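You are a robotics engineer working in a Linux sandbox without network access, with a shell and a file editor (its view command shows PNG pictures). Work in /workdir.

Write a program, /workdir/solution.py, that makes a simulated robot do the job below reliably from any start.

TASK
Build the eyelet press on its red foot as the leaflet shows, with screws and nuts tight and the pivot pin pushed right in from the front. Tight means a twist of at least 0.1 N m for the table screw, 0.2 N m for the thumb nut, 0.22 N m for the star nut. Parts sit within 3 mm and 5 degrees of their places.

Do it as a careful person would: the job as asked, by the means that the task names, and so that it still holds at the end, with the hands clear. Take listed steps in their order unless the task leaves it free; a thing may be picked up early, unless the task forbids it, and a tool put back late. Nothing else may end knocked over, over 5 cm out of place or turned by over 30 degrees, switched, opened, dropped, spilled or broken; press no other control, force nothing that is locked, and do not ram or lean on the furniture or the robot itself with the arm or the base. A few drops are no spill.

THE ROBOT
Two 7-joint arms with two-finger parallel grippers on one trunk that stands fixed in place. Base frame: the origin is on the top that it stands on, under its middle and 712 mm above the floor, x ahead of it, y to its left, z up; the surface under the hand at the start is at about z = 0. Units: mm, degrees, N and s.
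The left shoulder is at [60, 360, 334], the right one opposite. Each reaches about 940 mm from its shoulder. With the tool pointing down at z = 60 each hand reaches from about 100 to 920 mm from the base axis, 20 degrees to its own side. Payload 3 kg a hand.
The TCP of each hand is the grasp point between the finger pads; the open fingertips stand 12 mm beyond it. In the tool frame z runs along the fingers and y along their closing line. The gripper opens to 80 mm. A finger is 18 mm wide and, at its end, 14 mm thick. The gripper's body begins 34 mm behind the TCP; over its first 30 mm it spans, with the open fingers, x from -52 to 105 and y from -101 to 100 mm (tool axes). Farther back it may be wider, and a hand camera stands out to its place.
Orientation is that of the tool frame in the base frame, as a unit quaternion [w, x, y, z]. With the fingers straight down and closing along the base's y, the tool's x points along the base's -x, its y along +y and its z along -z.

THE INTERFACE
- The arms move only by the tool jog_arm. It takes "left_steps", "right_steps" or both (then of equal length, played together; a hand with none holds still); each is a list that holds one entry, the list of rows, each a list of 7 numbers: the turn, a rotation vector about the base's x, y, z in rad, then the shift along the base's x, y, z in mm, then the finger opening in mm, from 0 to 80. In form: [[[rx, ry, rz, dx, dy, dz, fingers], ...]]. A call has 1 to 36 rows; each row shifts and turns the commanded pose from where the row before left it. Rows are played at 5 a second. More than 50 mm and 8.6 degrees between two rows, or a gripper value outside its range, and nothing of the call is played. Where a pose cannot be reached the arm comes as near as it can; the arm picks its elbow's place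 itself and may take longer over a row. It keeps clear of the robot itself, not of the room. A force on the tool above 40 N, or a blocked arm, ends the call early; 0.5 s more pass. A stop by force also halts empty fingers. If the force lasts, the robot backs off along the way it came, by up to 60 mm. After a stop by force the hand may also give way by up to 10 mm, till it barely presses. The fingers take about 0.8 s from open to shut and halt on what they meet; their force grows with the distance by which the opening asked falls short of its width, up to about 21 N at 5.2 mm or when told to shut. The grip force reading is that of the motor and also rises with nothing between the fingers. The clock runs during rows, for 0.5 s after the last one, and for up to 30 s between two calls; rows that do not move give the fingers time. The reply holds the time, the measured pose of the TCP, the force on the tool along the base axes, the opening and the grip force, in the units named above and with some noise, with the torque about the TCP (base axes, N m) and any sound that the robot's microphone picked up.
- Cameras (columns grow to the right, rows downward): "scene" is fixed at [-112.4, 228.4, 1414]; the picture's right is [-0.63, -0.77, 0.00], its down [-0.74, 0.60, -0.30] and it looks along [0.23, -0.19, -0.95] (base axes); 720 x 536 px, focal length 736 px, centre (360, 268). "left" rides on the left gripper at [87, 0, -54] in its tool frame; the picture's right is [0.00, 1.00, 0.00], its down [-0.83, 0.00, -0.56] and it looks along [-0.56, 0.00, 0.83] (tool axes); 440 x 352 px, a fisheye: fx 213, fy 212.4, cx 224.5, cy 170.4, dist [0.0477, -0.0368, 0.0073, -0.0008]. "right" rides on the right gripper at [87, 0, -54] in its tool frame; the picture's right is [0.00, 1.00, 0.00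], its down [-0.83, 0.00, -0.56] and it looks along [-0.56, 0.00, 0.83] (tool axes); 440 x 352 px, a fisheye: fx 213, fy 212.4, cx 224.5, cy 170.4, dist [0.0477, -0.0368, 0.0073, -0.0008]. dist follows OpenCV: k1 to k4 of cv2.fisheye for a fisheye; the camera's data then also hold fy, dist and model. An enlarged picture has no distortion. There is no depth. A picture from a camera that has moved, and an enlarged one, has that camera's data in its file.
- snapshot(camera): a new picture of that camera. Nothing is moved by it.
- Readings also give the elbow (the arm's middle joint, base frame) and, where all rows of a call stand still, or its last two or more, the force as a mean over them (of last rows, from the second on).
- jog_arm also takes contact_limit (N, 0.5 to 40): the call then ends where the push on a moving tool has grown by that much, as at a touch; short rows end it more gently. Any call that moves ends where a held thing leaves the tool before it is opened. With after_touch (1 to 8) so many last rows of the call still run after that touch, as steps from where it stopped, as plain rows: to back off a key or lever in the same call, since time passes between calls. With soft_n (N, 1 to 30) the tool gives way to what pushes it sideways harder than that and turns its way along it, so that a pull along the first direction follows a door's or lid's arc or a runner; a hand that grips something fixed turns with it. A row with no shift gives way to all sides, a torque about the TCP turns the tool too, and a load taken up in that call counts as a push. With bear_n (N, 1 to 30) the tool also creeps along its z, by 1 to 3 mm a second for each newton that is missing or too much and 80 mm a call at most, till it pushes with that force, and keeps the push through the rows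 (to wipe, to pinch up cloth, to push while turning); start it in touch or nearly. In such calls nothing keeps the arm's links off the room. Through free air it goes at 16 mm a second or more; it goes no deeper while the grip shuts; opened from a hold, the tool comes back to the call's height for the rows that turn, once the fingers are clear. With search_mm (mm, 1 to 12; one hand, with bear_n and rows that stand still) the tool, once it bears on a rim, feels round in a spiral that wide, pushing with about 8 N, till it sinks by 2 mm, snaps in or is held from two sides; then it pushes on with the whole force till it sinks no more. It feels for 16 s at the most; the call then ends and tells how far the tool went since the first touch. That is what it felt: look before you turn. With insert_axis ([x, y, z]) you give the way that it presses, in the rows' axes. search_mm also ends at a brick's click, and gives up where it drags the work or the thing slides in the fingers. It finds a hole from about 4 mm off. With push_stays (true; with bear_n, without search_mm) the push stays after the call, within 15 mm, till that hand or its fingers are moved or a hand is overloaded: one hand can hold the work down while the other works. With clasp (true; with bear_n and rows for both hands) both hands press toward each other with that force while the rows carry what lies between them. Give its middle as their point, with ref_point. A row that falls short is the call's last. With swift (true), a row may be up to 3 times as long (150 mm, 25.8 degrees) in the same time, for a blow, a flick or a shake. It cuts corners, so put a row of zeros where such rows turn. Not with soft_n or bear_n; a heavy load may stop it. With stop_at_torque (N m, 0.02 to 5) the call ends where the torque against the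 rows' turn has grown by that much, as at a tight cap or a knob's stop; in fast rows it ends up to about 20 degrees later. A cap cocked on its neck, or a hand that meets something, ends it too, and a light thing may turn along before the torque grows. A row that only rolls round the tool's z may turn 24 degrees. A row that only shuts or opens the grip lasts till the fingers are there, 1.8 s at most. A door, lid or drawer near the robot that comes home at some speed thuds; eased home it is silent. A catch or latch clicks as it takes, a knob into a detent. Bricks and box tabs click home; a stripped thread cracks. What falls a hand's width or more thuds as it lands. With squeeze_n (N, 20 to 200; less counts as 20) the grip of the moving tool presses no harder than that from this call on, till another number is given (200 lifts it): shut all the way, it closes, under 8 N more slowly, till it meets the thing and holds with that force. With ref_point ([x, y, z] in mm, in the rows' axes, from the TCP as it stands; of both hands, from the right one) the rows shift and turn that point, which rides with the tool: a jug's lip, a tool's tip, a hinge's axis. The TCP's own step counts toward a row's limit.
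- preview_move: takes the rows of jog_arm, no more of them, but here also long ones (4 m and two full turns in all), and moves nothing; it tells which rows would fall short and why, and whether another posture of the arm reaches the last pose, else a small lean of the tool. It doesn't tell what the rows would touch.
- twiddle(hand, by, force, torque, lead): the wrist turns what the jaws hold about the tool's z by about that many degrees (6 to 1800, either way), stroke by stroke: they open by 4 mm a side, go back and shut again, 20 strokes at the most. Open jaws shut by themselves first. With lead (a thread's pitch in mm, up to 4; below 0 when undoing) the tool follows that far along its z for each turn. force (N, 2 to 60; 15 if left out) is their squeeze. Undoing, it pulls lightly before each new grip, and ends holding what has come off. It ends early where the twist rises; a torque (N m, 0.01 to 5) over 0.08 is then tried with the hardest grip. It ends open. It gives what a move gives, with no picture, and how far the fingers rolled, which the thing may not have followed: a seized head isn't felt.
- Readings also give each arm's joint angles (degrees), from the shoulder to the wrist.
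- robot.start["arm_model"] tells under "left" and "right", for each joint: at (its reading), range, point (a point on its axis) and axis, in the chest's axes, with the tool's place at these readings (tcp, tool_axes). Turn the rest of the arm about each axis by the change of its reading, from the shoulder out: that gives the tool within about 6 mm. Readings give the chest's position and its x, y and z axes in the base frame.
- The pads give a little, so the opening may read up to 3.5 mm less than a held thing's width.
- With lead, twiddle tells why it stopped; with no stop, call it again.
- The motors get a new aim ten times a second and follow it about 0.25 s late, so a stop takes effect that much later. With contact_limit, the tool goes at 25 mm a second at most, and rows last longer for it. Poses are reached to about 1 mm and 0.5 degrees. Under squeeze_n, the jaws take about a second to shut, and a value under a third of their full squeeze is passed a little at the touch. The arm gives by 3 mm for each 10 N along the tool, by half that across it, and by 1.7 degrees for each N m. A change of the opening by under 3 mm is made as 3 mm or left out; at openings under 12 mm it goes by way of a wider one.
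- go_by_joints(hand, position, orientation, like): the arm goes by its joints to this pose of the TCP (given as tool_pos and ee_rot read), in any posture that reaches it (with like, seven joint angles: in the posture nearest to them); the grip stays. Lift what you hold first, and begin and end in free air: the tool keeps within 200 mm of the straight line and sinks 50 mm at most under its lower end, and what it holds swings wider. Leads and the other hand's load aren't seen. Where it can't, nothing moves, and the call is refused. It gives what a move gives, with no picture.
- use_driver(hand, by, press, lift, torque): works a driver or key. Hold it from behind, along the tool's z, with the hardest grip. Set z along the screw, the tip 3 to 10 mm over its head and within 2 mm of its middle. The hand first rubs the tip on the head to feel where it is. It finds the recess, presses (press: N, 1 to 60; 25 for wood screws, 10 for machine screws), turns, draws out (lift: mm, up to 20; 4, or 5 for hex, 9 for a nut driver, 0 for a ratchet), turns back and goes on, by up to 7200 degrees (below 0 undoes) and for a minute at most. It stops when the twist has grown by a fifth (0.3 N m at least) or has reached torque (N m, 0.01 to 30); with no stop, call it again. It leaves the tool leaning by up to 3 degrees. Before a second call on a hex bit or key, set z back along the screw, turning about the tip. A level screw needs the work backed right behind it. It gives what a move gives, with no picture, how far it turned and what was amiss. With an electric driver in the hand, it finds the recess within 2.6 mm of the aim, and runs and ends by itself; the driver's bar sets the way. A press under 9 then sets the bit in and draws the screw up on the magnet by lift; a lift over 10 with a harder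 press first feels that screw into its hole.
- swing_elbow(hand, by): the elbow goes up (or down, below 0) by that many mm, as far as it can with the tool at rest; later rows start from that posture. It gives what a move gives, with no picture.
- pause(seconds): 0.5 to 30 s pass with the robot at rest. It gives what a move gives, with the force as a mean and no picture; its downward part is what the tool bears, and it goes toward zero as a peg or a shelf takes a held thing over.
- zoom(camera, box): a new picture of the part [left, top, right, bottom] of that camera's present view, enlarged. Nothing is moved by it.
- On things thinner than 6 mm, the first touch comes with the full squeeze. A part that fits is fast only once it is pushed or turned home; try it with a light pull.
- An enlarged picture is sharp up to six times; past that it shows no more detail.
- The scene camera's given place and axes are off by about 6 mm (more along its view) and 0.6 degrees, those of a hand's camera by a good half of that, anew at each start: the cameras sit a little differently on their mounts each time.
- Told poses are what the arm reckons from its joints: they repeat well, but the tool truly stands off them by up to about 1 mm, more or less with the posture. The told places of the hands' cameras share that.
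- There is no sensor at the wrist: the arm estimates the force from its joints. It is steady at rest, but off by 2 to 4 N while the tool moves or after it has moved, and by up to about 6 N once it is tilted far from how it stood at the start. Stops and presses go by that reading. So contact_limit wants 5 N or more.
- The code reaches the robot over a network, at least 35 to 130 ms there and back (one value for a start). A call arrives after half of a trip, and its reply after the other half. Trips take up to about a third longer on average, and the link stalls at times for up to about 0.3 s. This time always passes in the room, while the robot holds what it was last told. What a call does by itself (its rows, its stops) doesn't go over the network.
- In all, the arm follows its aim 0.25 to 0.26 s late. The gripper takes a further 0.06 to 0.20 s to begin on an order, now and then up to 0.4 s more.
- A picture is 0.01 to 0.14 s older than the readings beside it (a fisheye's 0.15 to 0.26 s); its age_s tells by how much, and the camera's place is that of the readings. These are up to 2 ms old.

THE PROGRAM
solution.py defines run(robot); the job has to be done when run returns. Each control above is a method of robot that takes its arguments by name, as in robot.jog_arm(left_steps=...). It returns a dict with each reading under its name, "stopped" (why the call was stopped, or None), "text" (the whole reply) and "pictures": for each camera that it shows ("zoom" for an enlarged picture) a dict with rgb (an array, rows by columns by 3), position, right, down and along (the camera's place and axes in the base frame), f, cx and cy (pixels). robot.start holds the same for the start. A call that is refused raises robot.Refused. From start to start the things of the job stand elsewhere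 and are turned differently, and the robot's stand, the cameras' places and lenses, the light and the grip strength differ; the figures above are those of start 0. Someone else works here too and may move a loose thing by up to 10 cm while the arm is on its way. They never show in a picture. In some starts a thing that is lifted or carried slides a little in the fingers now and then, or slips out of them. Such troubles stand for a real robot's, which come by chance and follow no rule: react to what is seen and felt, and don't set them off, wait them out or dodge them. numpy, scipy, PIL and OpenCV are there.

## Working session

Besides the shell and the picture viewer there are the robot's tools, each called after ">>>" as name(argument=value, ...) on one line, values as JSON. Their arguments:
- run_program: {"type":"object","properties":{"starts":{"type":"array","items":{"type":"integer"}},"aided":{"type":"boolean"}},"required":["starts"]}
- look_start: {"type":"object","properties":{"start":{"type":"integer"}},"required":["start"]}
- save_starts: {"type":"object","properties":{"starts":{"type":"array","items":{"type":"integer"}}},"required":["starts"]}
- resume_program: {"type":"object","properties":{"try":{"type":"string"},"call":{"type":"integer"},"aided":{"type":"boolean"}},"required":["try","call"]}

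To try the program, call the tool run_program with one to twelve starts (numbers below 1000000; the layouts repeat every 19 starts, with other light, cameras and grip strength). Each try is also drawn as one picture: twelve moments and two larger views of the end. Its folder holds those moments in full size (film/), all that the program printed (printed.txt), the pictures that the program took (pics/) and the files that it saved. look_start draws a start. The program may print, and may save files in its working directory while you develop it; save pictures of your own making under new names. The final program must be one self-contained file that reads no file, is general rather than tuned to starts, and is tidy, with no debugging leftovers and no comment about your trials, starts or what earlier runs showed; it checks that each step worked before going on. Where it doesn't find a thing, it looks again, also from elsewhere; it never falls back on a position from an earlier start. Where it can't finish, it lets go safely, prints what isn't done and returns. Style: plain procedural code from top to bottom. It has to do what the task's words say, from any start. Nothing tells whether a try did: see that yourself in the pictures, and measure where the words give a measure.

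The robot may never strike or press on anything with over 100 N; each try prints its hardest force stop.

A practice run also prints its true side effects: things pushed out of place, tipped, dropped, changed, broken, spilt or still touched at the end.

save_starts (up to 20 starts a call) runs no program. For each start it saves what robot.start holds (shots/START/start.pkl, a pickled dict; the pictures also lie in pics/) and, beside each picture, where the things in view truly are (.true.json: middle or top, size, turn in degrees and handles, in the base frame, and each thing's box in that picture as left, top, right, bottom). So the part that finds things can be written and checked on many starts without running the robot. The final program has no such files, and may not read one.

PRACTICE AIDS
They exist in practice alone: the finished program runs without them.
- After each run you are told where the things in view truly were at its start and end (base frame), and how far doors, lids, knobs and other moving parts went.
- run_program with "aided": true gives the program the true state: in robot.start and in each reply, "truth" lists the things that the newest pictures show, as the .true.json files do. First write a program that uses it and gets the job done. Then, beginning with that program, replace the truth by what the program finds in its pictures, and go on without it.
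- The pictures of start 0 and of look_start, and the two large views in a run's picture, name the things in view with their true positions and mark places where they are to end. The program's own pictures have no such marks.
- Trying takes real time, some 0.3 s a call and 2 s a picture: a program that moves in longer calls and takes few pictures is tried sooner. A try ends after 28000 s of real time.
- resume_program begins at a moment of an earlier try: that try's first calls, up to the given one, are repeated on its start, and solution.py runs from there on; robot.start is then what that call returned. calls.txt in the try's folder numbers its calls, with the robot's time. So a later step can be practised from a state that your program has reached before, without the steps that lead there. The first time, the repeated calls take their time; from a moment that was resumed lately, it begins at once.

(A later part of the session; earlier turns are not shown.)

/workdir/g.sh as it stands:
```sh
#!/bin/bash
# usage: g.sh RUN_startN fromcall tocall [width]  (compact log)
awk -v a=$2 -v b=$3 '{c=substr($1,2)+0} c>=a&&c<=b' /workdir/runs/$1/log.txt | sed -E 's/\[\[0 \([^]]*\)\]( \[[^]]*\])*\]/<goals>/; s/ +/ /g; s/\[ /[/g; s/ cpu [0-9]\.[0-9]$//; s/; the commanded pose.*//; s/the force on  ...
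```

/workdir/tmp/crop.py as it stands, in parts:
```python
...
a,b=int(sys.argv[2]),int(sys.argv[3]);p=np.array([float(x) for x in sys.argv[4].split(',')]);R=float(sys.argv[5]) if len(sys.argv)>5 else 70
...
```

```bash
cd /workdir && ./g.sh 072_start131 650 1300 220
```

```text
[650 1017s] fit driver [194] hold d [0.04 0.05 0.01] [0 -0.01 0.05] score 0.49 sight 0.65
[652 1025s] take driver <left tilt 15 cost 1 21 wait -45 at (221.5 -101.7 17.9 | -0.4 11.6 0.2) top [222. -102. 163.]> -> None
[658 1038s] fit driver [195] hold d [-0.04 -0.12 -0.28] [0.01 0.41 -0.05] score 0.35 sight 0.66
[659 1045s] bring left <16> -> <left tilt 15 cost 22 0 wait 30 at (213.2 -238.2 17.2 | 96.7 11.7 -0.1) top [213. -161. 159.]>
[660 1049s] > jog_arm stopped in row 15 (left hand): contact
[665 1059s] fit driver [196, 197] d [1.38 0.62 0 ] [0 0 0.47] score 0.53 sight 1.97
[665 1059s] set_down left <16> -> None
[665 1059s] MARK put_back driver
[665 1059s] plan_move anvil <24> 26.50  36 -> <right tilt 30 cost 5 15 wait 0 at (494.2 -582.9 36.9 | -120.0 30.0 0) top [494. -583. 182.]> cpu 12.0
[673 1084s] fit anvil [198] d [0.72 -0.39 0 ] [0 0 0] score 0.14 sight 1.00
[673 1084s] take anvil <right tilt 30 cost 5 15 wait 0 at (494.2 -582.9 36.9 | -120.0 30.0 0) top [494. -583. 182.]> RAISED Trouble('the anvil is not where it was')
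[673 1084s] TROUBLE mount anvil the anvil is not where it was
[757 1111s] MARK search anvil
[757 1111s] found anvil (496.8 -587.9 0.5 | -0.1 0 0) 0.47 0.36 0.35 0.28 0.21 0.19 0.19 0.17 0.13 0.09
[768 1135s] found anvil (497.2 -593.0 1.0 | -0.2 0 0) 0.69 0.24 0.22 0.20 0.20 0.15
[768 1135s] EXAMINE anvil [496.78 -587.94 17.49] views 269 271 0.58 (497.2 -593.4 1.8 | -0.3 -0.2 -0.5) 0.55 (497.4 -592.6 0 | -0.3 0 0)
[768 1135s] RESULT anvil ('(497.2 -593.4 0 | -0.3 0 0.0)', array([497.15, -593.44, 17. ]))
[768 1135s] plan_move anvil <24> 26.50  36 -> <right tilt 45 cost 2 16 wait 0 at (497.2 -593.4 37.1 | -60.3 45.0 0) top [497. -593. 262.]> cpu 12.0
[771 1154s] fit anvil [272] d [0.88 0.61 0 ] [0. 0 0.] score 0.83 sight 1.00
[774 1164s] fit anvil [273] d [0.16 -1.32 0 ] [0. 0 0] score 0.43 sight 1.00
[778 1170s] fit anvil [274] hold d [0.18 0.01 0 ] [0 0 0] score 0.38 sight 0.56
[781 1181s] take anvil <right tilt 45 cost 2 16 wait 0 at (497.2 -593.4 37.1 | -60.3 45.0 0) top [497. -593. 262.]> -> None
[781 1181s] MARK held anvil
[784 1186s] > go_by_joints heard: thud / stopped (right hand): the held thing left the tool
[784 1186s] bring right <24> 26.50 RAISED Blocked('the right arm was stopped on its way')
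[784 1186s] TROUBLE mount anvil the right arm was stopped on its way
[873 1216s] fit lever [321, 276, 337] d [-0.17 0.1 0 ] [0 0 0.12] score 0.46 sight 2.51
[873 1216s] MARK search anvil
[873 1216s] found anvil (376.2 -268.9 4.2 | -5.6 76.0 0) 0.65 0.42 0.40 0.29 0.24 0.22 0.16 0.14 0.11 0.02
[887 1246s] found anvil (376.8 -271.7 4.7 | -2.3 76.0 0) 0.57 0.37 0.32 0.30 0.17 0.14
[887 1246s] found anvil (380.9 -262.4 24.0 | -8.9 76.0 0) 0.16 0.15 0.15 0.15 0.12 0.12
[887 1246s] found anvil (402.5 -292.0 50.4 | -90.8 28.0 -180.0) 0.15 0.15 0.12 0.12 0.12 0.04
[887 1246s] found anvil (382.4 -244.1 38.9 | -87.7 90.0 2.0) 0.17 0.13 0.13 0.10 0.09 0.06
[887 1246s] EXAMINE anvil [392.31 -271.3 10.32] views 350 352 0.54 (377.1 -271.1 4.8 | -3.4 76.0 0) 0.52 (376.8 -271.7 4.8 | -2.4 76.0 0)
[887 1246s] RESULT anvil ('(377.1 -271.1 4.8 | 176.6 -76.0 0)', array([393.23, -272.55, 10.86]))
[887 1246s] plan_move anvil <32> {limit=36 anyhow=True} -> <left tilt 75 cost 8 25 wait -45 at (393.5 -271.1 14.9 | 170.0 0 0.0) top [393. -271. 160.]>
[887 1246s] plan_move anvil <24> 26.50  36 -> <left tilt -76 cost 1 21 wait -45 at (209.4 -101.0 13.2 | 176.6 0 0) top [209. -101. 158.]> cpu 10.2
[891 1272s] fit anvil [353] d [-0.28 0.1 0 ] [0. 0 -0.55] score 0.67 sight 1.00
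[893 1277s] fit anvil [354] d [-0.32 -0.42 0.01] [0 0 0.33] score 0.75 sight 1.00
[898 1285s] fit anvil [355] hold d [-0.28 0.04 0 ] [0. 0.01 0.04] score 0.73 sight 0.68
[900 1292s] take anvil <left tilt 75 cost 8 25 wait -45 at (393.5 -271.1 14.9 | 170.0 0 0.0) top [393. -271. 160.]> -> None
[904 1300s] fit anvil [356] hold d [-0.01 0.05 -0.23] [0 0.55 0.01] score 0.71 sight 0.66
[905 1306s] bring left <65> -> <left tilt 75 cost 1 0 wait -45 at (198.7 -101.3 15.7 | -10.0 0 0) top [199. -101. 161.]>
[906 1309s] > jog_arm stopped in row 16 (left hand): contact
[911 1319s] fit anvil [357, 358] d [-0.21 -0.58 0 ] [0 0 -1.38] score 0.62 sight 2.00
[911 1319s] set_down left <65> -> None
[911 1319s] MARK search anvil
[925 1342s] found anvil (216.0 -103.1 4.6 | 174.5 76.0 0) 0.74 0.44 0.33 0.30 0.13 0.09
[925 1342s] EXAMINE anvil [200.23 -101.11 10.91] views 359 361 0.67 (216.0 -103.1 4.8 | 174.5 76.0 0) 0.67 (216.0 -103.0 4.7 | -6.3 -75.9 1.0)
[925 1342s] RESULT anvil ('(216.0 -103.1 4.8 | -5.5 -76.0 0)', array([199.9 , -100.77, 10.86]))
[925 1342s] plan_move anvil <24> 26.50  36 -> <left tilt -76 cost 1 21 wait -45 at (209.2 -102.5 13.2 | 174.5 0 0) top [209. -102. 158.]>
[929 1359s] fit anvil [362] d [0.21 -0.15 0 ] [0. 0 -0.13] score 0.66 sight 1.00
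[931 1365s] fit anvil [363] d [-0.23 0.11 -0.01] [0. 0 0.55] score 0.74 sight 1.00
[939 1376s] fit anvil [364] hold d [0.2 0 0 ] [0. 0.02 0 ] score 0.00 sight 0.00
[941 1384s] meeting 0.7652230715166399 7 [44.22 -34.19 -2.33 135.31 10.16 55.62 -27. ] [27.29 -14.19 -13.2 127.32 60.52 88.14 65. ]
[943 1387s] > go_by_joints heard: thud, thud / stopped (left hand): the held thing left the tool
[943 1387s] hand_over left (0.0 0 35.7 | 0 -15.0 180.0) 20 RAISED Blocked('the left arm was stopped on its way')
[943 1387s] take anvil <left tilt -76 cost 1 21 wait -45 at (209.2 -102.5 13.2 | 174.5 0 0) top [209. -102. 158.]> RAISED Blocked('the left arm was stopped on its way')
[943 1387s] TROUBLE mount anvil the left arm was stopped on its way
[1033 1417s] MARK search anvil
[1033 1417s] found anvil (325.8 -631.3 9.1 | -179.7 90.0 0) 0.41 0.37 0.35 0.34 0.33 0.22 0.20 0.18 0.10 0.07
[1047 1446s] found anvil (189.9 140.8 7.3 | 49.5 76.0 0) 0.50 0.47 0.27 0.26 0.24 0.22
[1047 1446s] EXAMINE anvil [210.53 160.41 11.8 ] views 440 442 0.43 (190.2 141.1 6.8 | 50.6 73.8 1.0) 0.38 (211.6 166.1 31.2 | 49.6 28.0 -180.0)
[1047 1446s] RESULT anvil ('(190.2 141.1 6.8 | -129.4 -73.8 -1.0)', array([201.55, 153.79, 13.44]))
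[1047 1446s] plan_move anvil <24> 26.50  36 -> <right tilt -74 cost 3 16 wait 30 at (194.6 146.2 15.4 | 49.6 0 0.3) top [195. 146. 140.]>
[1053 1466s] fit anvil [443] d [-0.89 0.1 -0.01] [0 0 0.23] score 0.65 sight 1.00
[1055 1471s] fit anvil [444] d [-0.09 -1.21 -0.01] [0. 0 -0.64] score 0.52 sight 0.78
[1059 1477s] fit anvil [445] hold d [0. 0 0] [0. 0 0] score 0.00 sight 0.00
[1061 1484s] meeting 1.570851900424255 10 [17.79 -34.01 7.22 137. 49.72 64.7 97. ] [24.43 -33.52 2.62 139.79 47.94 60.2 -83. ]
[1068 1497s] fit anvil [447, 446] hold d [0.07 0.01 1.69] [0. -0.17 0 ] score 0.03 sight 0.76
[1068 1497s] fit anvil [447, 446] hold d [0.02 0.03 0 ] [0.01 0 -0.01] score 0.04 sight 1.00
[1068 1497s] fit anvil [447, 446] hold d [-0.01 0.04 0.66] [0.05 0.16 -0.06] score 0.03 sight 0.88
[1076 1512s] fit anvil [449, 448] hold d [0.43 -0.13 -2.4 ] [0.04 0.7 -0.03] score 0.36 sight 1.02
[1076 1512s] fit anvil [449, 448] hold d [-0.06 -0.17 0 ] [0.05 0 -0.03] score 0.14 sight 1.14
[1076 1512s] SLID anvil (1.6 -0.1 -1.5 | 0 0.7 0)
[1076 1512s] fit anvil [449, 448] hold d [0.11 -0.09 -0.07] [0.1 0.22 -0.06] score 0.42 sight 1.04
[1078 1516s] hand_over right (0.0 0 35.7 | 0 -15.0 180.0) 20 -> None
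[1078 1516s] take anvil <right tilt -74 cost 3 16 wait 30 at (194.6 146.2 15.4 | 49.6 0 0.3) top [195. 146. 140.]> -> None
[1078 1516s] MARK held anvil
[1083 1526s] fit anvil [450] hold d [-0.42 -0.02 -5.93] [0.01 -0.63 0 ] score 0.27 sight 0.42
[1083 1526s] fit anvil [450] hold d [0. 0.02 0 ] [-0.01 -0.01 0 ] score 0.21 sight 0.41
[1084 1531s] bring left <24> 26.50 -> <left tilt 14 cost 9 0 wait -45 at (333.3 -231.7 41.3 | 120.0 14.1 0.2) top [333. -232. 168.]>
[1087 1532s] fit anvil [452] hold d [-0.21 0.05 -5.78] [-0.02 -0.23 0 ] score 0.17 sight 0.42
[1087 1532s] fit anvil [452] hold d [0.25 0.04 0.03] [0 0.01 0 ] score 0.08 sight 0.41
[1087 1532s] fit anvil [451, 452] hold d [0.42 0.04 0.01] [0 -0.01 0 ] score 0.11 sight 0.83
[1088 1532s] fit foot [451, 452, 453] d [0.2 -1.95 0.03] [0. 0 0.11] score 0.66 sight 0.62
[1090 1535s] aim left anvil (0 0 0.0 | 30.0 0 0.0) [0 0 -1.] -> (333.3 -233.3 41.4 | -59.9 -14.1 179.8)
[1091 1536s] > jog_arm stopped in row 5 (left hand): contact
[1091 1536s] stuck, left 19.3
[1092 1544s] > jog_arm the left tool went since the first touch: [3.0, -5.0, -18.5] / stopped in row 5 (left hand): it sank and bears again, or is held from two sides
[1092 1544s] pushed, left 0.9
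[1093 1546s] > jog_arm stopped in row 3 (left hand): contact
[1093 1546s] push_home left anvil (333.3 -233.3 41.4 | -59.9 -14.1 179.8) [0 0 -1.] -> False
[1095 1548s] fit anvil [454] hold d [-0.37 -0.04 -10.4 ] [0.02 -0.45 0 ] score 0.40 sight 0.42
[1095 1548s] fit anvil [454] hold d [-0.19 0.02 -0.03] [-0.01 0.01 0 ] score 0.22 sight 0.41
[1095 1548s] SLID anvil (2.5 0 -10.1 | 0 -0.5 0)
[1095 1548s] TROUBLE mount anvil the anvil did not go home
[1102 1560s] fit anvil [455] hold d [0.05 0.01 0.77] [0. 0.08 0 ] score 0.23 sight 0.42
[1103 1565s] bring left <64> -> <left tilt 15 cost 31 0 wait -45 at (198.5 -100.1 23.4 | -180.0 14.5 0.2) top [198. -100. 148.]>
[1104 1568s] > jog_arm stopped in row 10 (left hand): contact
[1109 1576s] fit anvil [456, 457] d [-5.92 -0.53 -0.01] [0. 0 0.22] score 0.76 sight 2.00
[1109 1576s] set_down left <64> -> None
[1193 1604s] plan_move anvil <24> 26.50  36 -> <left tilt 0 cost 1 3 wait -45 at (194.5 -100.6 33.5 | -179.6 -0.3 0.3) top [195. -101. 158.]>
[1199 1615s] fit anvil [528] d [-0.11 0.33 -0.01] [0. 0 -0.07] score 0.78 sight 1.00
[1201 1620s] fit anvil [529] d [-0.02 -0.45 -0.02] [0 0 0.02] score 0.68 sight 1.00
[1205 1626s] fit anvil [530] hold d [0.4 0.03 0.01] [0 0.01 0 ] score 0.54 sight 0.45
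[1206 1628s] > jog_arm stopped in row 5 (left hand): the held thing left the tool
[1206 1628s] take anvil <left tilt 0 cost 1 3 wait -45 at (194.5 -100.6 33.5 | -179.6 -0.3 0.3) top [195. -101. 158.]> RAISED Blocked('the left hand was stopped: stopped in row 5 (left hand): the held thing left the tool
[1206 1628s] TROUBLE mount anvil the left hand was stopped: stopped in row 5 (left hand): the held thing left the tool
[1296 1664s] fit lever [577, 532, 593] d [-0.2 0.06 0 ] [0 0 0.1] score 0.47 sight 2.51
[1296 1664s] MARK search anvil
[1296 1664s] found anvil (285.4 -656.3 4.7 | 59.7 76.0 0) 0.16 0.14 0.10 0.08 0.04 0.01 0.00 0.00 0.00 0.00
```

```bash
cd /workdir && cat tmp/crop.py tmp/sh.py; sed -n 1195,1215p runs/072_start131/calls.txt | cut -c1-400; ls runs/072_start131/pics | sed -n '1,5p;$p'; ls runs/ | tail -40
```

```text
exec(open('dev/offl.py').read())
r=glob.glob(f'runs/{sys.argv[1]}*')[0][5:];d=dumpof(r);restore(d)
a,b=int(sys.argv[2]),int(sys.argv[3]);p=np.array([float(x) for x in sys.argv[4].split(',')]);R=float(sys.argv[5]) if len(sys.argv)>5 else 70
ims=[]
for w in d['views']:
    if a<=w['call']<=b:
        v=vw(w);c=carry(inv(eye_of(v)),p)
        if c[2]<20: continue
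        u=project(v,c[None])[0];h,wd=v['rgb'].shape[:2]
        if 10<u[0]<wd-10 and 10<u[1]<h-10:
            s=int(R*v['f']/c[2]);im=cv2.getRectSubPix((255*(v['rgb']/255.)**.7).astype(np.uint8)[:,:,::-1],(2*s,2*s),tuple(map(float,u)))
            im=cv2.resize(im,(400,400),interpolation=cv2.INTER_CUBIC);cv2.putText(im,'%s %d c%d'%(v['camera'],w['n'],w['call']),(5,15),0,.5,(255,0,255),1);ims.append(im)
print(len(ims))
sheet(ims[:int(os.environ.get('N',8))],cols=4,size=360)
exec(open('dev/offl.py').read())
r=glob.glob(f'runs/{sys.argv[1]}*')[0][5:];d=dumpof(r);restore(d)
ns=[n for a in sys.argv[2:] for n in (range(int(a.split('-')[0]),int(a.split('-')[1])+1) if '-' in a else [int(a)])]
sheet([overlay(vw(d['views'][n]),[],1) for n in ns],cols=int(os.environ.get('C',6)),size=int(os.environ.get('S',280)))
1195 1610.8 s go_by_joints
1196 1612.4 s go_by_joints
1197 1614.1 s go_by_joints
1198 1615.3 s jog_arm
1199 1615.3 s zoom
1200 1620.3 s jog_arm
1201 1620.4 s zoom
1202 1621.6 s jog_arm
1203 1625.0 s jog_arm
1204 1626.5 s jog_arm
1205 1626.6 s zoom
1206 1628.3 s jog_arm
1207 1633.3 s jog_arm
1208 1634.8 s jog_arm
1209 1636.9 s go_by_joints
1210 1639.0 s go_by_joints
1211 1639.1 s zoom
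1212 1639.2 s zoom
1213 1639.3 s zoom
1214 1639.4 s zoom
1215 1639.5 s zoom
000_left.json
000_left.png
000_right.json
000_right.png
000_scene.json
996_zoom.png
055_start103
056_start73
057_start73
058_start73
059_start73
060_start73
061_start73
062_start108
062_start109
062_start110
062_start111
062_start112
062_start113
062_start114
063_start114
064_start114
065_start115
065_start116
065_start117
065_start118
065_start119
065_start120
065_start121
066_start117
067_start122
067_start123
067_start124
067_start125
067_start135
067_start140
068_start140
069_start140
070_start140
071_start140
072_start126
072_start127
072_start128
072_start129
072_start130
072_start131
```

View /workdir/runs/072_start131/film.png

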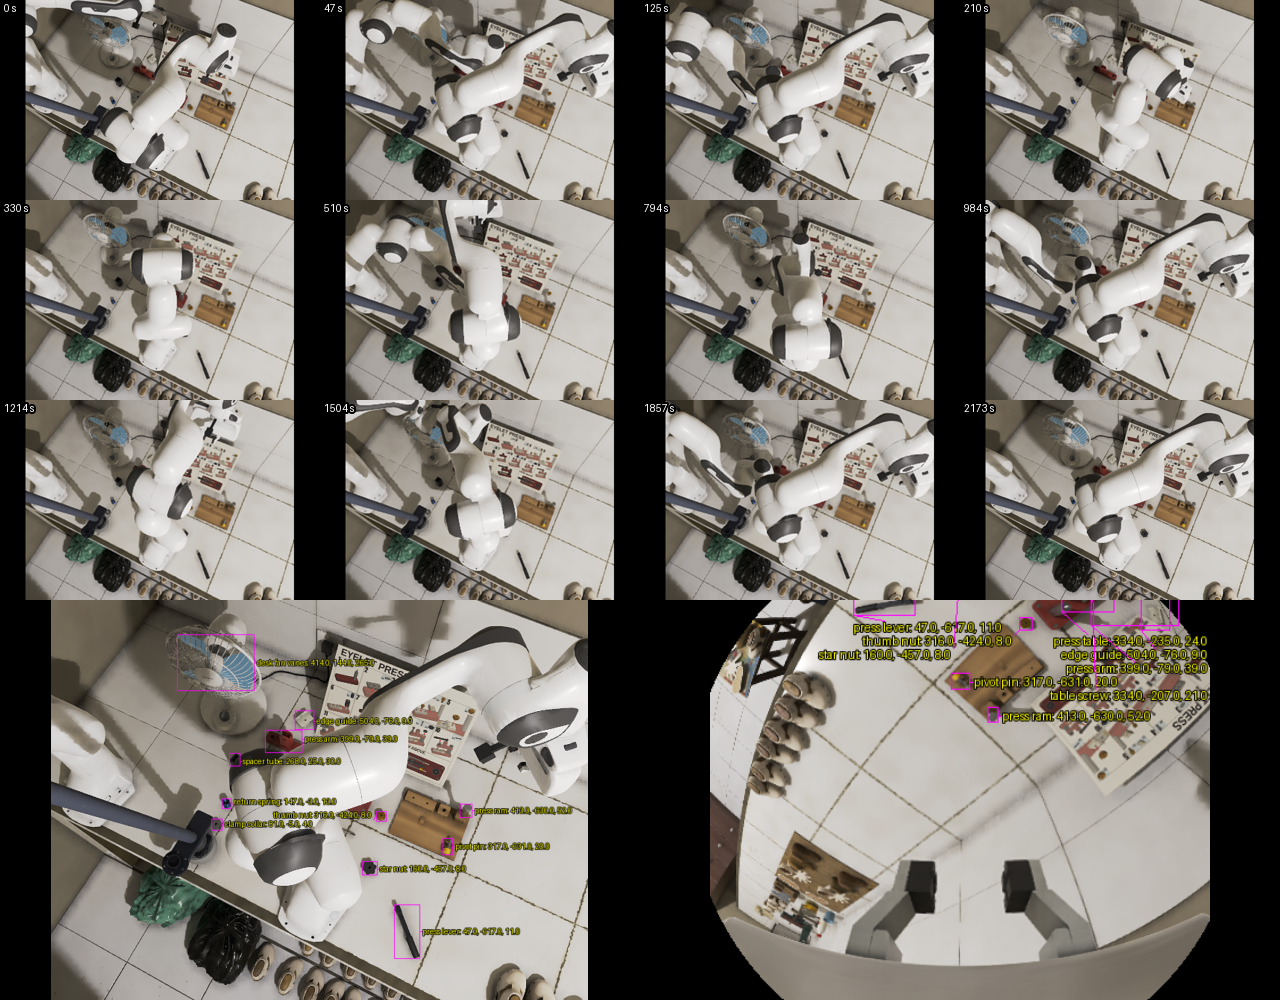

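```bash
cd /workdir && N=8 python tmp/crop.py 072_start131 1199 1500 194,-100,10 110; cp tmp/a.png tmp/b.png; N=8 python tmp/crop.py 072_start131 1206 1800 282,-388,0 110; python -c "
import cv2,numpy as np
a=cv2.imread('tmp/a.png');b=cv2.imread('tmp/b.png');w=max(a.shape[1],b.shape[1])
f=lambda x:np.pad(x,((0,0),(0,w-x.shape[1]),(0,0)))
cv2.imwrite('tmp/a.png',np.vstack([f(b),f(a)]))"; grep -h "anvil" runs/0*_start107/printed.txt runs/0*_start83/printed.txt | head -20; ls runs | grep -E "start(107|83)$"
```

```text
55
86
anvil: the anvil is not where it was
anvil: the anvil is not to be found
anvil: the anvil is not to be found
anvil: the right arm was stopped on its way
anvil: the anvil is not to be found
anvil: the anvil is not to be found
anvil: the anvil is not to be found
anvil: the anvil is not to be found
anvil: the anvil is not to be found
not done: mount anvil
anvil: the left hand was stopped: stopped in row 4 (left hand): the held thing left the tool; the commanded pose is now the measured one
anvil: the anvil is not where it was
anvil: the anvil is not to be found
anvil: the anvil is not to be found
anvil: the anvil is not to be found
anvil: the anvil is not to be found
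anvil: the anvil is not to be found
anvil: the anvil is not to be found
anvil: the anvil is not to be found
not done: mount anvil
041_start83
042_start107
048_start107
```

View /workdir/tmp/a.png

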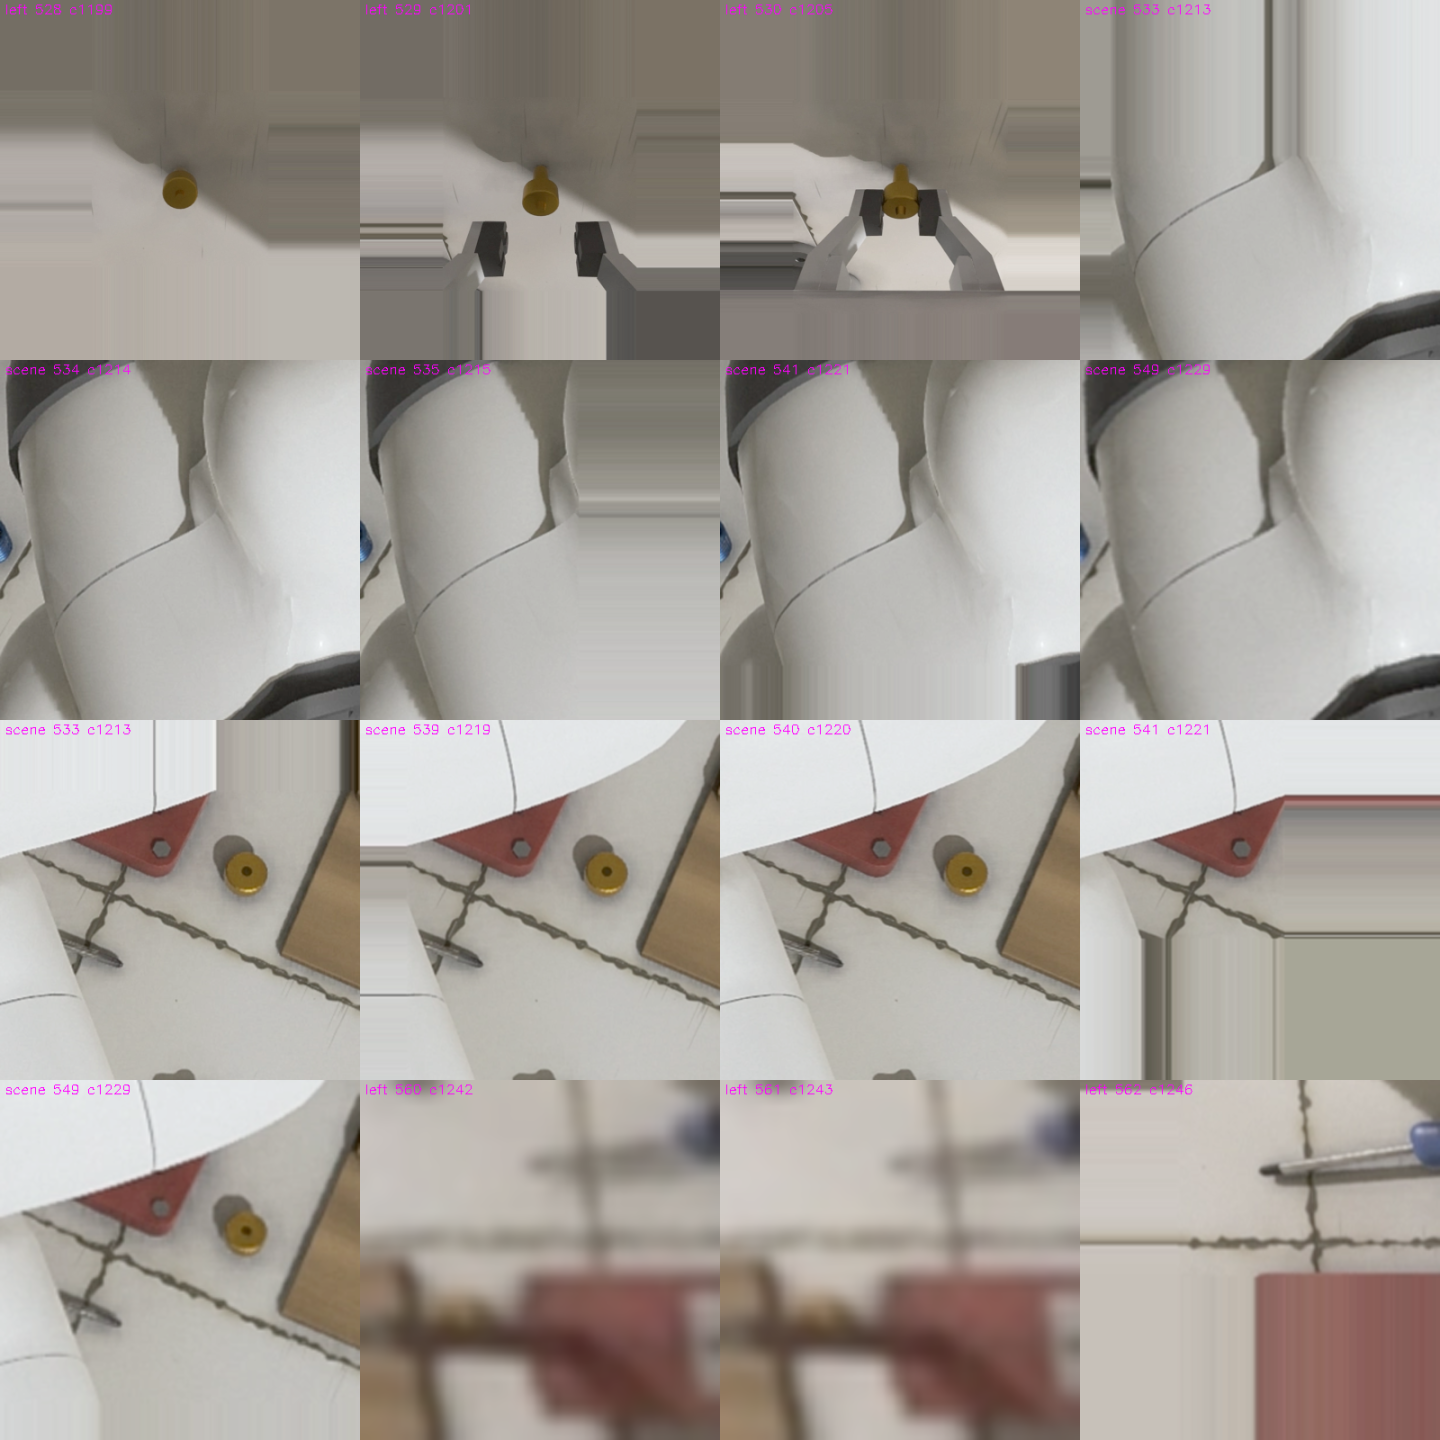

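```bash
cd /workdir && ls runs/048_start107 runs/048_start107/pics | head -30; cat runs/048_start107/printed.txt | head -60; cat runs/048_start107/log.txt | head -50 | cut -c1-200; cat dev/watch.py
```

```text
runs/048_start107:
calls.txt
dump.pkl
film
film.png
log.txt
pics
printed.txt
solution.py

runs/048_start107/pics:
1212_zoom.json
1212_zoom.png
1214_zoom.json
1214_zoom.png
1216_zoom.json
1216_zoom.png
1218_zoom.json
1218_zoom.png
1220_zoom.json
1220_zoom.png
1222_zoom.json
1222_zoom.png
1224_zoom.json
1224_zoom.png
1226_zoom.json
1226_zoom.png
1229_zoom.json
1229_zoom.png
1840.5 cpu 0.3 0.29 (278.2 -439.1 0.2 | -0.0 -0.0 0.0) 0.18 (297.6 -425.5 10.0 | -171.0 90.0 0.0) [ 278.22 -439.11   17.18   17.69]
1844.5 cpu 0.2 0.26 (278.0 -439.1 -0.1 | -0.0 0.0 0.0) 0.20 (388.3 -408.1 0.0 | 0.0 0.0 -0.0) [ 277.96 -439.14   16.92   17.69]
1848.3 cpu 0.2 0.19 (298.8 -424.7 10.0 | -170.5 90.0 0.0) 0.11 (371.5 -415.0 30.8 | -160.0 28.0 -180.0) [ 282.22 -428.92   10.01   18.14]
1852.2 cpu 0.2 0.29 (277.9 -439.0 -0.1 | -0.0 -0.0 0.0) 0.19 (377.9 -407.3 31.1 | 100.3 28.0 180.0) [ 277.91 -438.98   16.92   17.69]
1856.1 cpu 0.2 0.13 (373.7 -428.3 31.0 | -130.1 28.0 -180.0) 0.11 (297.8 -406.7 0.1 | -0.0 -0.0 0.0) [ 380.62 -420.55   16.58   19.12]
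1860.0 cpu 0.2 0.19 (297.3 -424.8 10.0 | -170.6 90.0 0.0) 0.17 (385.5 -408.5 -0.2 | -0.0 -0.0 -0.0) [ 280.73 -428.93   10.03   18.13]
1863.9 cpu 0.2 0.19 (297.0 -424.9 10.0 | -170.6 90.0 0.0) 0.18 (296.3 -404.4 0.2 | 0.0 -0.0 -0.0) [ 280.48 -429.07    9.99   18.13]
1867.8 cpu 0.2 0.24 (344.3 -438.4 -0.1 | 0.0 0.0 0.0) 0.19 (290.6 -414.6 31.0 | -109.9 28.0 180.0) [ 344.33 -438.38   16.94   17.69]
[1152 1840s] at (301.4 -507.3 182.3 | -45.3 30.0 0.0)
[1153 1840s]    found anvil (278.2 -439.1 0.2 | -0.0 -0.0 0.0) 0.29 0.18 0.17 0.14
[1155 1844s]    found anvil (278.0 -439.1 -0.1 | -0.0 0.0 0.0) 0.26 0.20 0.14 0.11
[1157 1848s]    found anvil (298.8 -424.7 10.0 | -170.5 90.0 0.0) 0.19 0.11 0.00
[1159 1852s]    found anvil (277.9 -439.0 -0.1 | -0.0 -0.0 0.0) 0.29 0.19 0.16 0.00
[1161 1856s]    found anvil (373.7 -428.3 31.0 | -130.1 28.0 -180.0) 0.13 0.11 0.00 0.00
[1163 1860s]    found anvil (297.3 -424.8 10.0 | -170.6 90.0 0.0) 0.19 0.17 0.17 0.11
[1165 1864s]    found anvil (297.0 -424.9 10.0 | -170.6 90.0 0.0) 0.19 0.18 0.14 0.00
[1167 1868s]    found anvil (344.3 -438.4 -0.1 | 0.0 0.0 0.0) 0.24 0.19 0.19 0.17
[1168 1872s] MARK end
[1168 1872s] real 1276 cpu 4
_ask2 = ask
def ask(control, **k):
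    r = _ask2(control, **k)
    if control in ('jog_arm', 'go_by_joints'):
        for hand, (name, hold) in list(state['held'].items()):
            if k.get('hand') == hand or hand + '_steps' in k:
                _ask2('pause', seconds=.5)
                v = regard(hand, name, tool(hand) @ hold); QUIET[0] += 1
                p, s, _ = settle(name, tool(hand) @ hold, v, (5, .5, 6, .5, 5, .5), about=tool(hand)); QUIET[0] -= 1
                log('WATCH', control, hand, v[0]['n'], pp(inv(tool(hand)) @ p @ inv(hold)), '%.2f' % s, read(hand, 'width'), read(hand, 'grip_force'), pp(tool(hand) @ FLIP), read(hand, 'ft_force'))
    return r
```

```bash
cd /workdir && cat dev/survey.py; grep -n "pin" dev/parts.py dev/find.py
```

```text
LOOSE = ['tray', 'driver', 'table', 'anvil', 'guide', 'thumb', 'tube', 'arm', 'spring', 'collar', 'star', 'lever']
TRAY_PLACES = dict(screw1=frame((-73.2, 52, 8)), screw2=frame((-30, 52, 8)), ram=frame((72.1, 52, 8)), pin=frame((69.75, -56, 20)))
CELLS = [np.array([x, y, 0.]) for x in (110, 330, 550) for y in range(-770, 700, 220)]
HIGH = 425.


def begin(robot):
    state.update(robot=robot, reading=dict(robot.start), lens={}, mount={}, whites={}, things={}, placed=[], homes={},
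                 trail={}, held={}, width={}, opening=dict(left=80., right=80.), plans={}, passed=dict(left=[], right=[]),
                 tried=None, failed=[], doubted=[], done=set(), surveys=0, chance=np.random.default_rng(0))
    for camera in (*HANDS, 'scene'):
        picture = ask('snapshot', camera=camera)['pictures'][camera]
        place = inv(tool(camera) if camera in HANDS else np.eye(4)) @ camera_pose(picture)
        state['lens'][camera], state['mount'][camera], state['whites'][camera] = dict(picture, place=place), np.eye(4), []
    for hand in HANDS:
        glide(hand, raised(tool(hand), 520 - tool(hand)[2, 3]))


def visit(hand, pose, floor=100.):
    """Takes the tool to a pose in free air, if it can get there."""
    around = surroundings(state['things'], other_arm(hand), floor)
    joints = posture_for(hand, [pose], around, carried_balls(hand), read(hand, 'joint angles'))[1]
    if joints is None or joint_room(joints) < 8 or clearance(hand, joints[None], around, carried_balls(hand))[0] < 15:
        return False
    try:
        travel(hand, joints, floor)
    except Blocked:
        return False
    jog(hand, [STILL] * 2)
    return True


def park(hand, floor=100., choices=None):
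    options = rests(hand)[:choices]
    if np.abs(options - read(hand, 'joint angles')).max(1).min() > 12:
        travel(hand, options[0], floor)


def overview(camera):
    """Pictures of the top from where the camera is: close ones for the parts and wide ones for the tall things."""
    eye = ((tool(camera) if camera in HANDS else np.eye(4)) @ state['lens'][camera]['place'])[:3, 3]
    close = [look(camera, cell, 185) for cell in CELLS if np.linalg.norm((cell - eye)[:2]) < .8 * eye[2]]
    wide = [look(camera, (480, y, 130), 400) for y in (-150, 300)]
    return [view for view in close if view], [view for view in wide if view]


def survey():
    """Pictures of the whole top from high above, each time from other places."""
    floor = 100. if 'fan' in state['things'] and 'leaflet' in state['things'] else HIGH
    taken, (x, aside, tilt) = [], ((340, 0, 20), (250, -90, 12), (430, 90, 28))[state['surveys'] % 3]
    state['surveys'] += 1
    for hand in HANDS:
        park(hand, floor)
    for hand in HANDS:
        park(hand, floor, 1)
    taken.append(overview('scene'))
    for hand, places in (('left', (290, 20)), ('right', (-190, -480))):
        for y in places:
            if visit(hand, frame((x, y + aside, 520), 0, tilt) @ FLIP, floor):
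                taken.append(overview(hand))
        park(hand, floor)
    return sum((close for close, _ in taken), []), sum((wide for _, wide in taken), [])


def calibrate(camera, views, loose):
    """Fits the camera's mount, and within the given looseness the foot's place, to pictures of the foot."""
    foot, mount, sightings = state['things']['foot'], state['mount'][camera], []
    for view in views:
        middle = dict(view, aim=carry(foot, (50, 0, 0)))
        guesses = suggest(middle, 36, [('foot', LEVEL, yaw_of(foot) + np.array([-2, 0, 2]))], 1.5)
        if guesses:
            pose, score, _ = settle('foot', max(guesses, key=lambda guess: guess[0])[2], [view], (4, 6, .6, 3), (12, 8, 5, 3))
            if score > .3:
                sightings.append((screened(view, 'foot', pose, all_things()), inv(eye_of(view)) @ pose))
    if len(sightings) < .6 * len(views) or not sightings:
        return False
    views = [view for view, _ in sightings]
    spread = np.r_[6, 6, 8, .6, .6, .6, loose, loose, loose / 3]

    def placed(x):
        return [inv(view['told'] @ mount @ nudge(x[:6])) @ foot @ nudge([x[6], x[7], 0, 0, 0, x[8]]) for view in views]

    def misses(x):
        marks = [[0, -40, 20], [0, 40, 20], [117, 0, 20], [117, 0, 100]]
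        return np.r_[np.ravel([carry(a, marks) - carry(b, marks) for a, (_, b) in zip(placed(x), sightings)]), x / spread]
    x = least_squares(misses, np.zeros(9), loss='soft_l1').x
    x += fit(MODELS['foot'], views, lambda more: placed(x + more), spread / 2, (8, 5, 4, 3, 2, 2))
    state['mount'][camera], state['things']['foot'] = mount @ nudge(x[:6]), foot @ nudge([x[6], x[7], 0, 0, 0, x[8]])
    return True


def calibrate_hand(hand):
    park(OTHER[hand])
    views, foot = [], state['things']['foot']
    for turn, height in ((0, 170), (90, 250), (180, 170), (270, 250)):
        for more, higher in ((0, 0), (30, 0), (-30, 0), (0, 90), (45, 90), (-45, 90)):
            if visit(hand, foot @ frame((40, -10, height + higher), turn + more) @ FLIP):
                views += [look(hand, carry(foot, (x, 0, 20)), 75) for x in (0, 100)]
                break
    views = [view for view in views if view]
    if len(views) < 4 or not calibrate(hand, views, 8):
        raise Trouble(f'the {hand} camera could not be set by the foot')


def find_standing(names, views):
    """Finds things that stand the right way up; the tray brings the small parts that are kept in it."""
    things = state['things']
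    missing = find(names, views, 120)
    for name in (name for name in names if name not in missing):
        if name in LYING:
            things[name][2, 3] -= min(0, lowest(name, things[name]))
        else:
            things[name][2, 3] = 0 if name == 'tray' else level_at(things[name][:3, 3], without(things, name))
    if 'tray' in names and 'tray' in things:
        things.update({name: things['tray'] @ place for name, place in without(TRAY_PLACES, *state['homes']).items()})
    return missing


def take_stock(_):
    """Finds everything on the top and sets the cameras by the foot."""
    close, wide, missing, things = [], [], ['foot', 'leaflet', 'fan'], state['things']
    for _ in range(3):
        if missing:
            more_close, more_wide = survey()
            close, wide = close + more_close, wide + more_wide
            missing = (find([name for name in missing if name == 'foot'], more_close, 120, slack=7)
                       + find([name for name in missing if name != 'foot'], wide, 330, step=6, slack=7))
    if missing:
        raise Trouble('not found: ' + ', '.join(missing))
    things['foot'][2, 3] = 0
    for hand in HANDS:
        calibrate_hand(hand)
    if not calibrate('scene', best_views(things['foot'], [view for view in close if view['camera'] == 'scene'], 'foot'), .01):
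        close = [view for view in close if view['camera'] != 'scene']
    for name, yaws in (('leaflet', [0]), ('fan', range(-10, 11, 5))):
        guesses = [things[name] @ frame((-35, 0, 0), yaw) @ frame((35, 0, 0)) for yaw in yaws]
        fits = [settle(name, guess, wide, (10, .1, .01, 3), (8, 5, 3, 2), 1.5) for guess in guesses]
        things[name] = max(fits, key=lambda row: row[1])[0]
    state['first map'] = top_map(close)
    missing = find_standing(LOOSE, close)
    for _ in range(2):
        missing = missing and find_standing(missing, survey()[0])
    state['first seen'] = dict(things)


def close_views(name, pose, count=2, margin=15):
    """Pictures of a thing's place from several sides, taken by a free hand from as near as it gets."""
    views, middle = [], ball_of(name, pose)[:3]
    hands = sorted(set(HANDS) - set(state['held']), key=lambda hand: np.linalg.norm(SHOULDER[hand] - middle))
    offsets = [(0, 0, 140), (0, 0, 220), *[(*side, 160) for side in disc(200, sides=6)], *[(*side, 260) for side in disc(340, sides=8)]]
    for offset, hand, yaw in product(offsets, hands, (0, 120, 240, 60, 180, 300)):
        if len(views) < count:
            park(OTHER[hand])
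            if visit(hand, frame(middle + offset, yaw) @ FLIP):
                views += regard(hand, name, pose, margin)
    return views


def ways_to_rest(name, level=0):
    """Rows of the name, a pose in which the thing may rest on this level, and the yaws in which it is looked for."""
    rows = UPRIGHT[kind(name)][:1]
    for tilt, roll in FALLEN.get(kind(name), ()):
        step = 360 if tilt == 180 and kind(name) in AXES else 4 if ball_of(name, LEVEL)[3] > 40 else 10
        rows.append((grounded(name, frame(tilt=tilt, roll=roll)), range(0, 360, step)))
    return [(name, raised(pose, level), yaws) for pose, yaws in rows]


def levelled(name, pose):
    """The pose of a round thing, spun about its axis so that the fingers would close on it along a level line."""
    axis = AXES.get(kind(name))
    spins = [pose] if axis is None else [pose @ nudge([0, 0, 0, *angle * np.eye(3)[axis]]) for angle in range(360)]
    return max(spins, key=lambda spun: spun[2, 0 if axis == 2 else 2])


def examine(name, place, hints):
    """Searches round a place from near by, for the thing resting in any way or leaning. Gives rows of a score and a pose."""
    views, things, rows = close_views(name, place, 3, 40), all_things(), []
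    middle = ball_of(name, place)[:3]
    poses = [pose for pose in [place, *hints] if np.linalg.norm((ball_of(name, pose)[:3] - middle)[:2]) < 50]
    levels = {level_at(middle + [*shift, 0], things) for shift in [(0, 0), *disc(30, sides=4), *disc(70, sides=8)]}
    if 'arm' in state['placed'] and max(levels) > 15:
        levels.add(seat_of('spring')[2, 3])
    for level in levels:
        poses += [raised(pose, level - lowest(name, pose)) for _, _, pose in candidates(ways_to_rest(name, level), views, 45, 1.5, 0, 6)
                  if level_at(ball_of(name, pose)[:3], things) < level + ball_of(name, grounded(name, pose))[2]]
    for pose in poses if views else ():
        for less, spread in ((0, (2, .3, .01, 3)), (.05, (4, 8, 10, 6))):
            seen, score, sight = settle(name, pose, views, spread, things=things)
            if lowest(name, seen) > min(8, lowest(name, pose)) - 1.5 and not overlap(name, seen, without(things, 'foot', *state['placed'])):
                rows.append((score * min(1, sight) - less, raised(seen, max(0, -lowest(name, seen)))))
    return rows


def hints_for(name):
    """Poses in which a lost thing may be: where it was last, at its seat, or standing or leaning in a hole of the tray."""
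    hints = state['trail'].get(name, [])[:3]
    if name in SEATS and SEATS[name][0] in ['foot', *state['placed']]:
        hints += [raised(seat_of(name), height) for height in np.arange(0, SEATS[name][2] + 4, 7)]
    if name == 'table' and 'screw1' in state['placed']:
        hints += [seat_of('screw1') @ frame(yaw=yaw) @ inv(seat_of('screw1')) @ seat_of(name) for yaw in range(-30, 31, 6)]
    for other, place in TRAY_PLACES.items():
        if kind(other) == kind(name) and 'tray' in state['things']:
            leans = [frame((0, 0, 5), yaw, 25) for yaw in range(0, 360, 45) if kind(name) == 'screw']
            hints += [state['things']['tray'] @ place @ lean for lean in [LEVEL, *leans]]
    return hints


def search(name, views):
    """Finds a lost thing, however it lies: the views suggest places, and a hand looks at these from near by."""
    hints, changes = hints_for(name), change_map(views)

    def weighed(rows):
        return [(score + min(.22 * novelty(name, pose, views, changes), .03)
                 - .07 * min(2, sum(alike(pose, other, 8, 181) for other in state['doubted'])), pose) for score, pose in rows]
    likely = [(score, pose) for score, _, pose in candidates(ways_to_rest(name), views, 120, count=10)] + new_spots(name, views, changes)
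    likely = [(score - (np.linalg.norm((pose - hints[0])[:2, 3]) / 3000 if name in state['trail'] else 0), pose) for score, pose in likely]
    places = [pose for score, pose in sorted(weighed(likely), key=first, reverse=True) if score > 0]
    rows, been = [(.27, None)], []
    for place in [*places[:2], *hints, *places[2:]]:
        fresh = all(np.linalg.norm((ball_of(name, place) - ball_of(name, other))[:2]) > 30 for other in been)
        if max(rows, key=first)[0] < .42 and len(been) < 8 and fresh:
            been.append(place)
            rows += weighed(examine(name, place, hints))
    pose = max(rows, key=first)[1]
    if pose is None:
        state['doubted'] += [place for place in been if not any(place is hint for hint in hints)]
        if name not in state['homes']:
            state['first seen'].pop(name, None)
    else:
        standing = frame((*pose[:2, 3], level_at(pose[:3, 3], state['things'])), yaw_of(pose))
        state['things'][name] = levelled(name, standing if alike(pose, standing, 2.5, 4) else pose)


def forget(name):
    """Notes that a thing is no longer where it was."""
    state['trail'].setdefault(name, []).insert(0, state['things'].pop(name))


def doubt(name):
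    """Notes that what was taken for this thing may be something else."""
    state['doubted'].append(state['things'][name])
    forget(name)


def refresh():
    """Looks over the whole top again, and searches for the things that are not where they were noted."""
    views, things = survey()[0], state['things']
    for name in LOOSE:
        seen = name in things and name not in state['placed'] and best_views(things[name], views, name)
        if seen:
            _, score, sight = settle(name, things[name], seen, (1, .1, .01, 1), slack=1.5)
            if sight > .5 and score < .75 * SURE.get(name, .4):
                forget(name)
    if 'tray' not in things:
        find_standing(['tray'], views)
    for name in ['driver', *SEATS]:
        if name not in all_things():
            search(name, views)
dev/parts.py:44:    pin=build(prism(disc(19), 0, 12, at=SIDEWAYS), prism(disc(8), -36, 0, 's', SIDEWAYS)),
dev/parts.py:54:               pin=((-.8, -.2), (.9, 1.3), (-.45, -.28)), tube=((-1.6, -.8), (-.08, .1), NEUTRAL),
dev/parts.py:65:               pin=[(frame((0, 0, 9.4), roll=-8.7), range(0, 360, 10))],
dev/parts.py:70:              ram=[(86.3, 0), (180, 0)], star=[(0, 90), (180, 0)], lever=[(2, 90)], pin=[(0, 90)])
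dev/parts.py:74:AXES = dict(driver=0, pin=1, **dict.fromkeys(('screw', 'anvil', 'thumb', 'spring', 'collar', 'ram'), 2))
dev/parts.py:84:             pin=('arm', frame((50.3, -12.7, 65)), 36))
```

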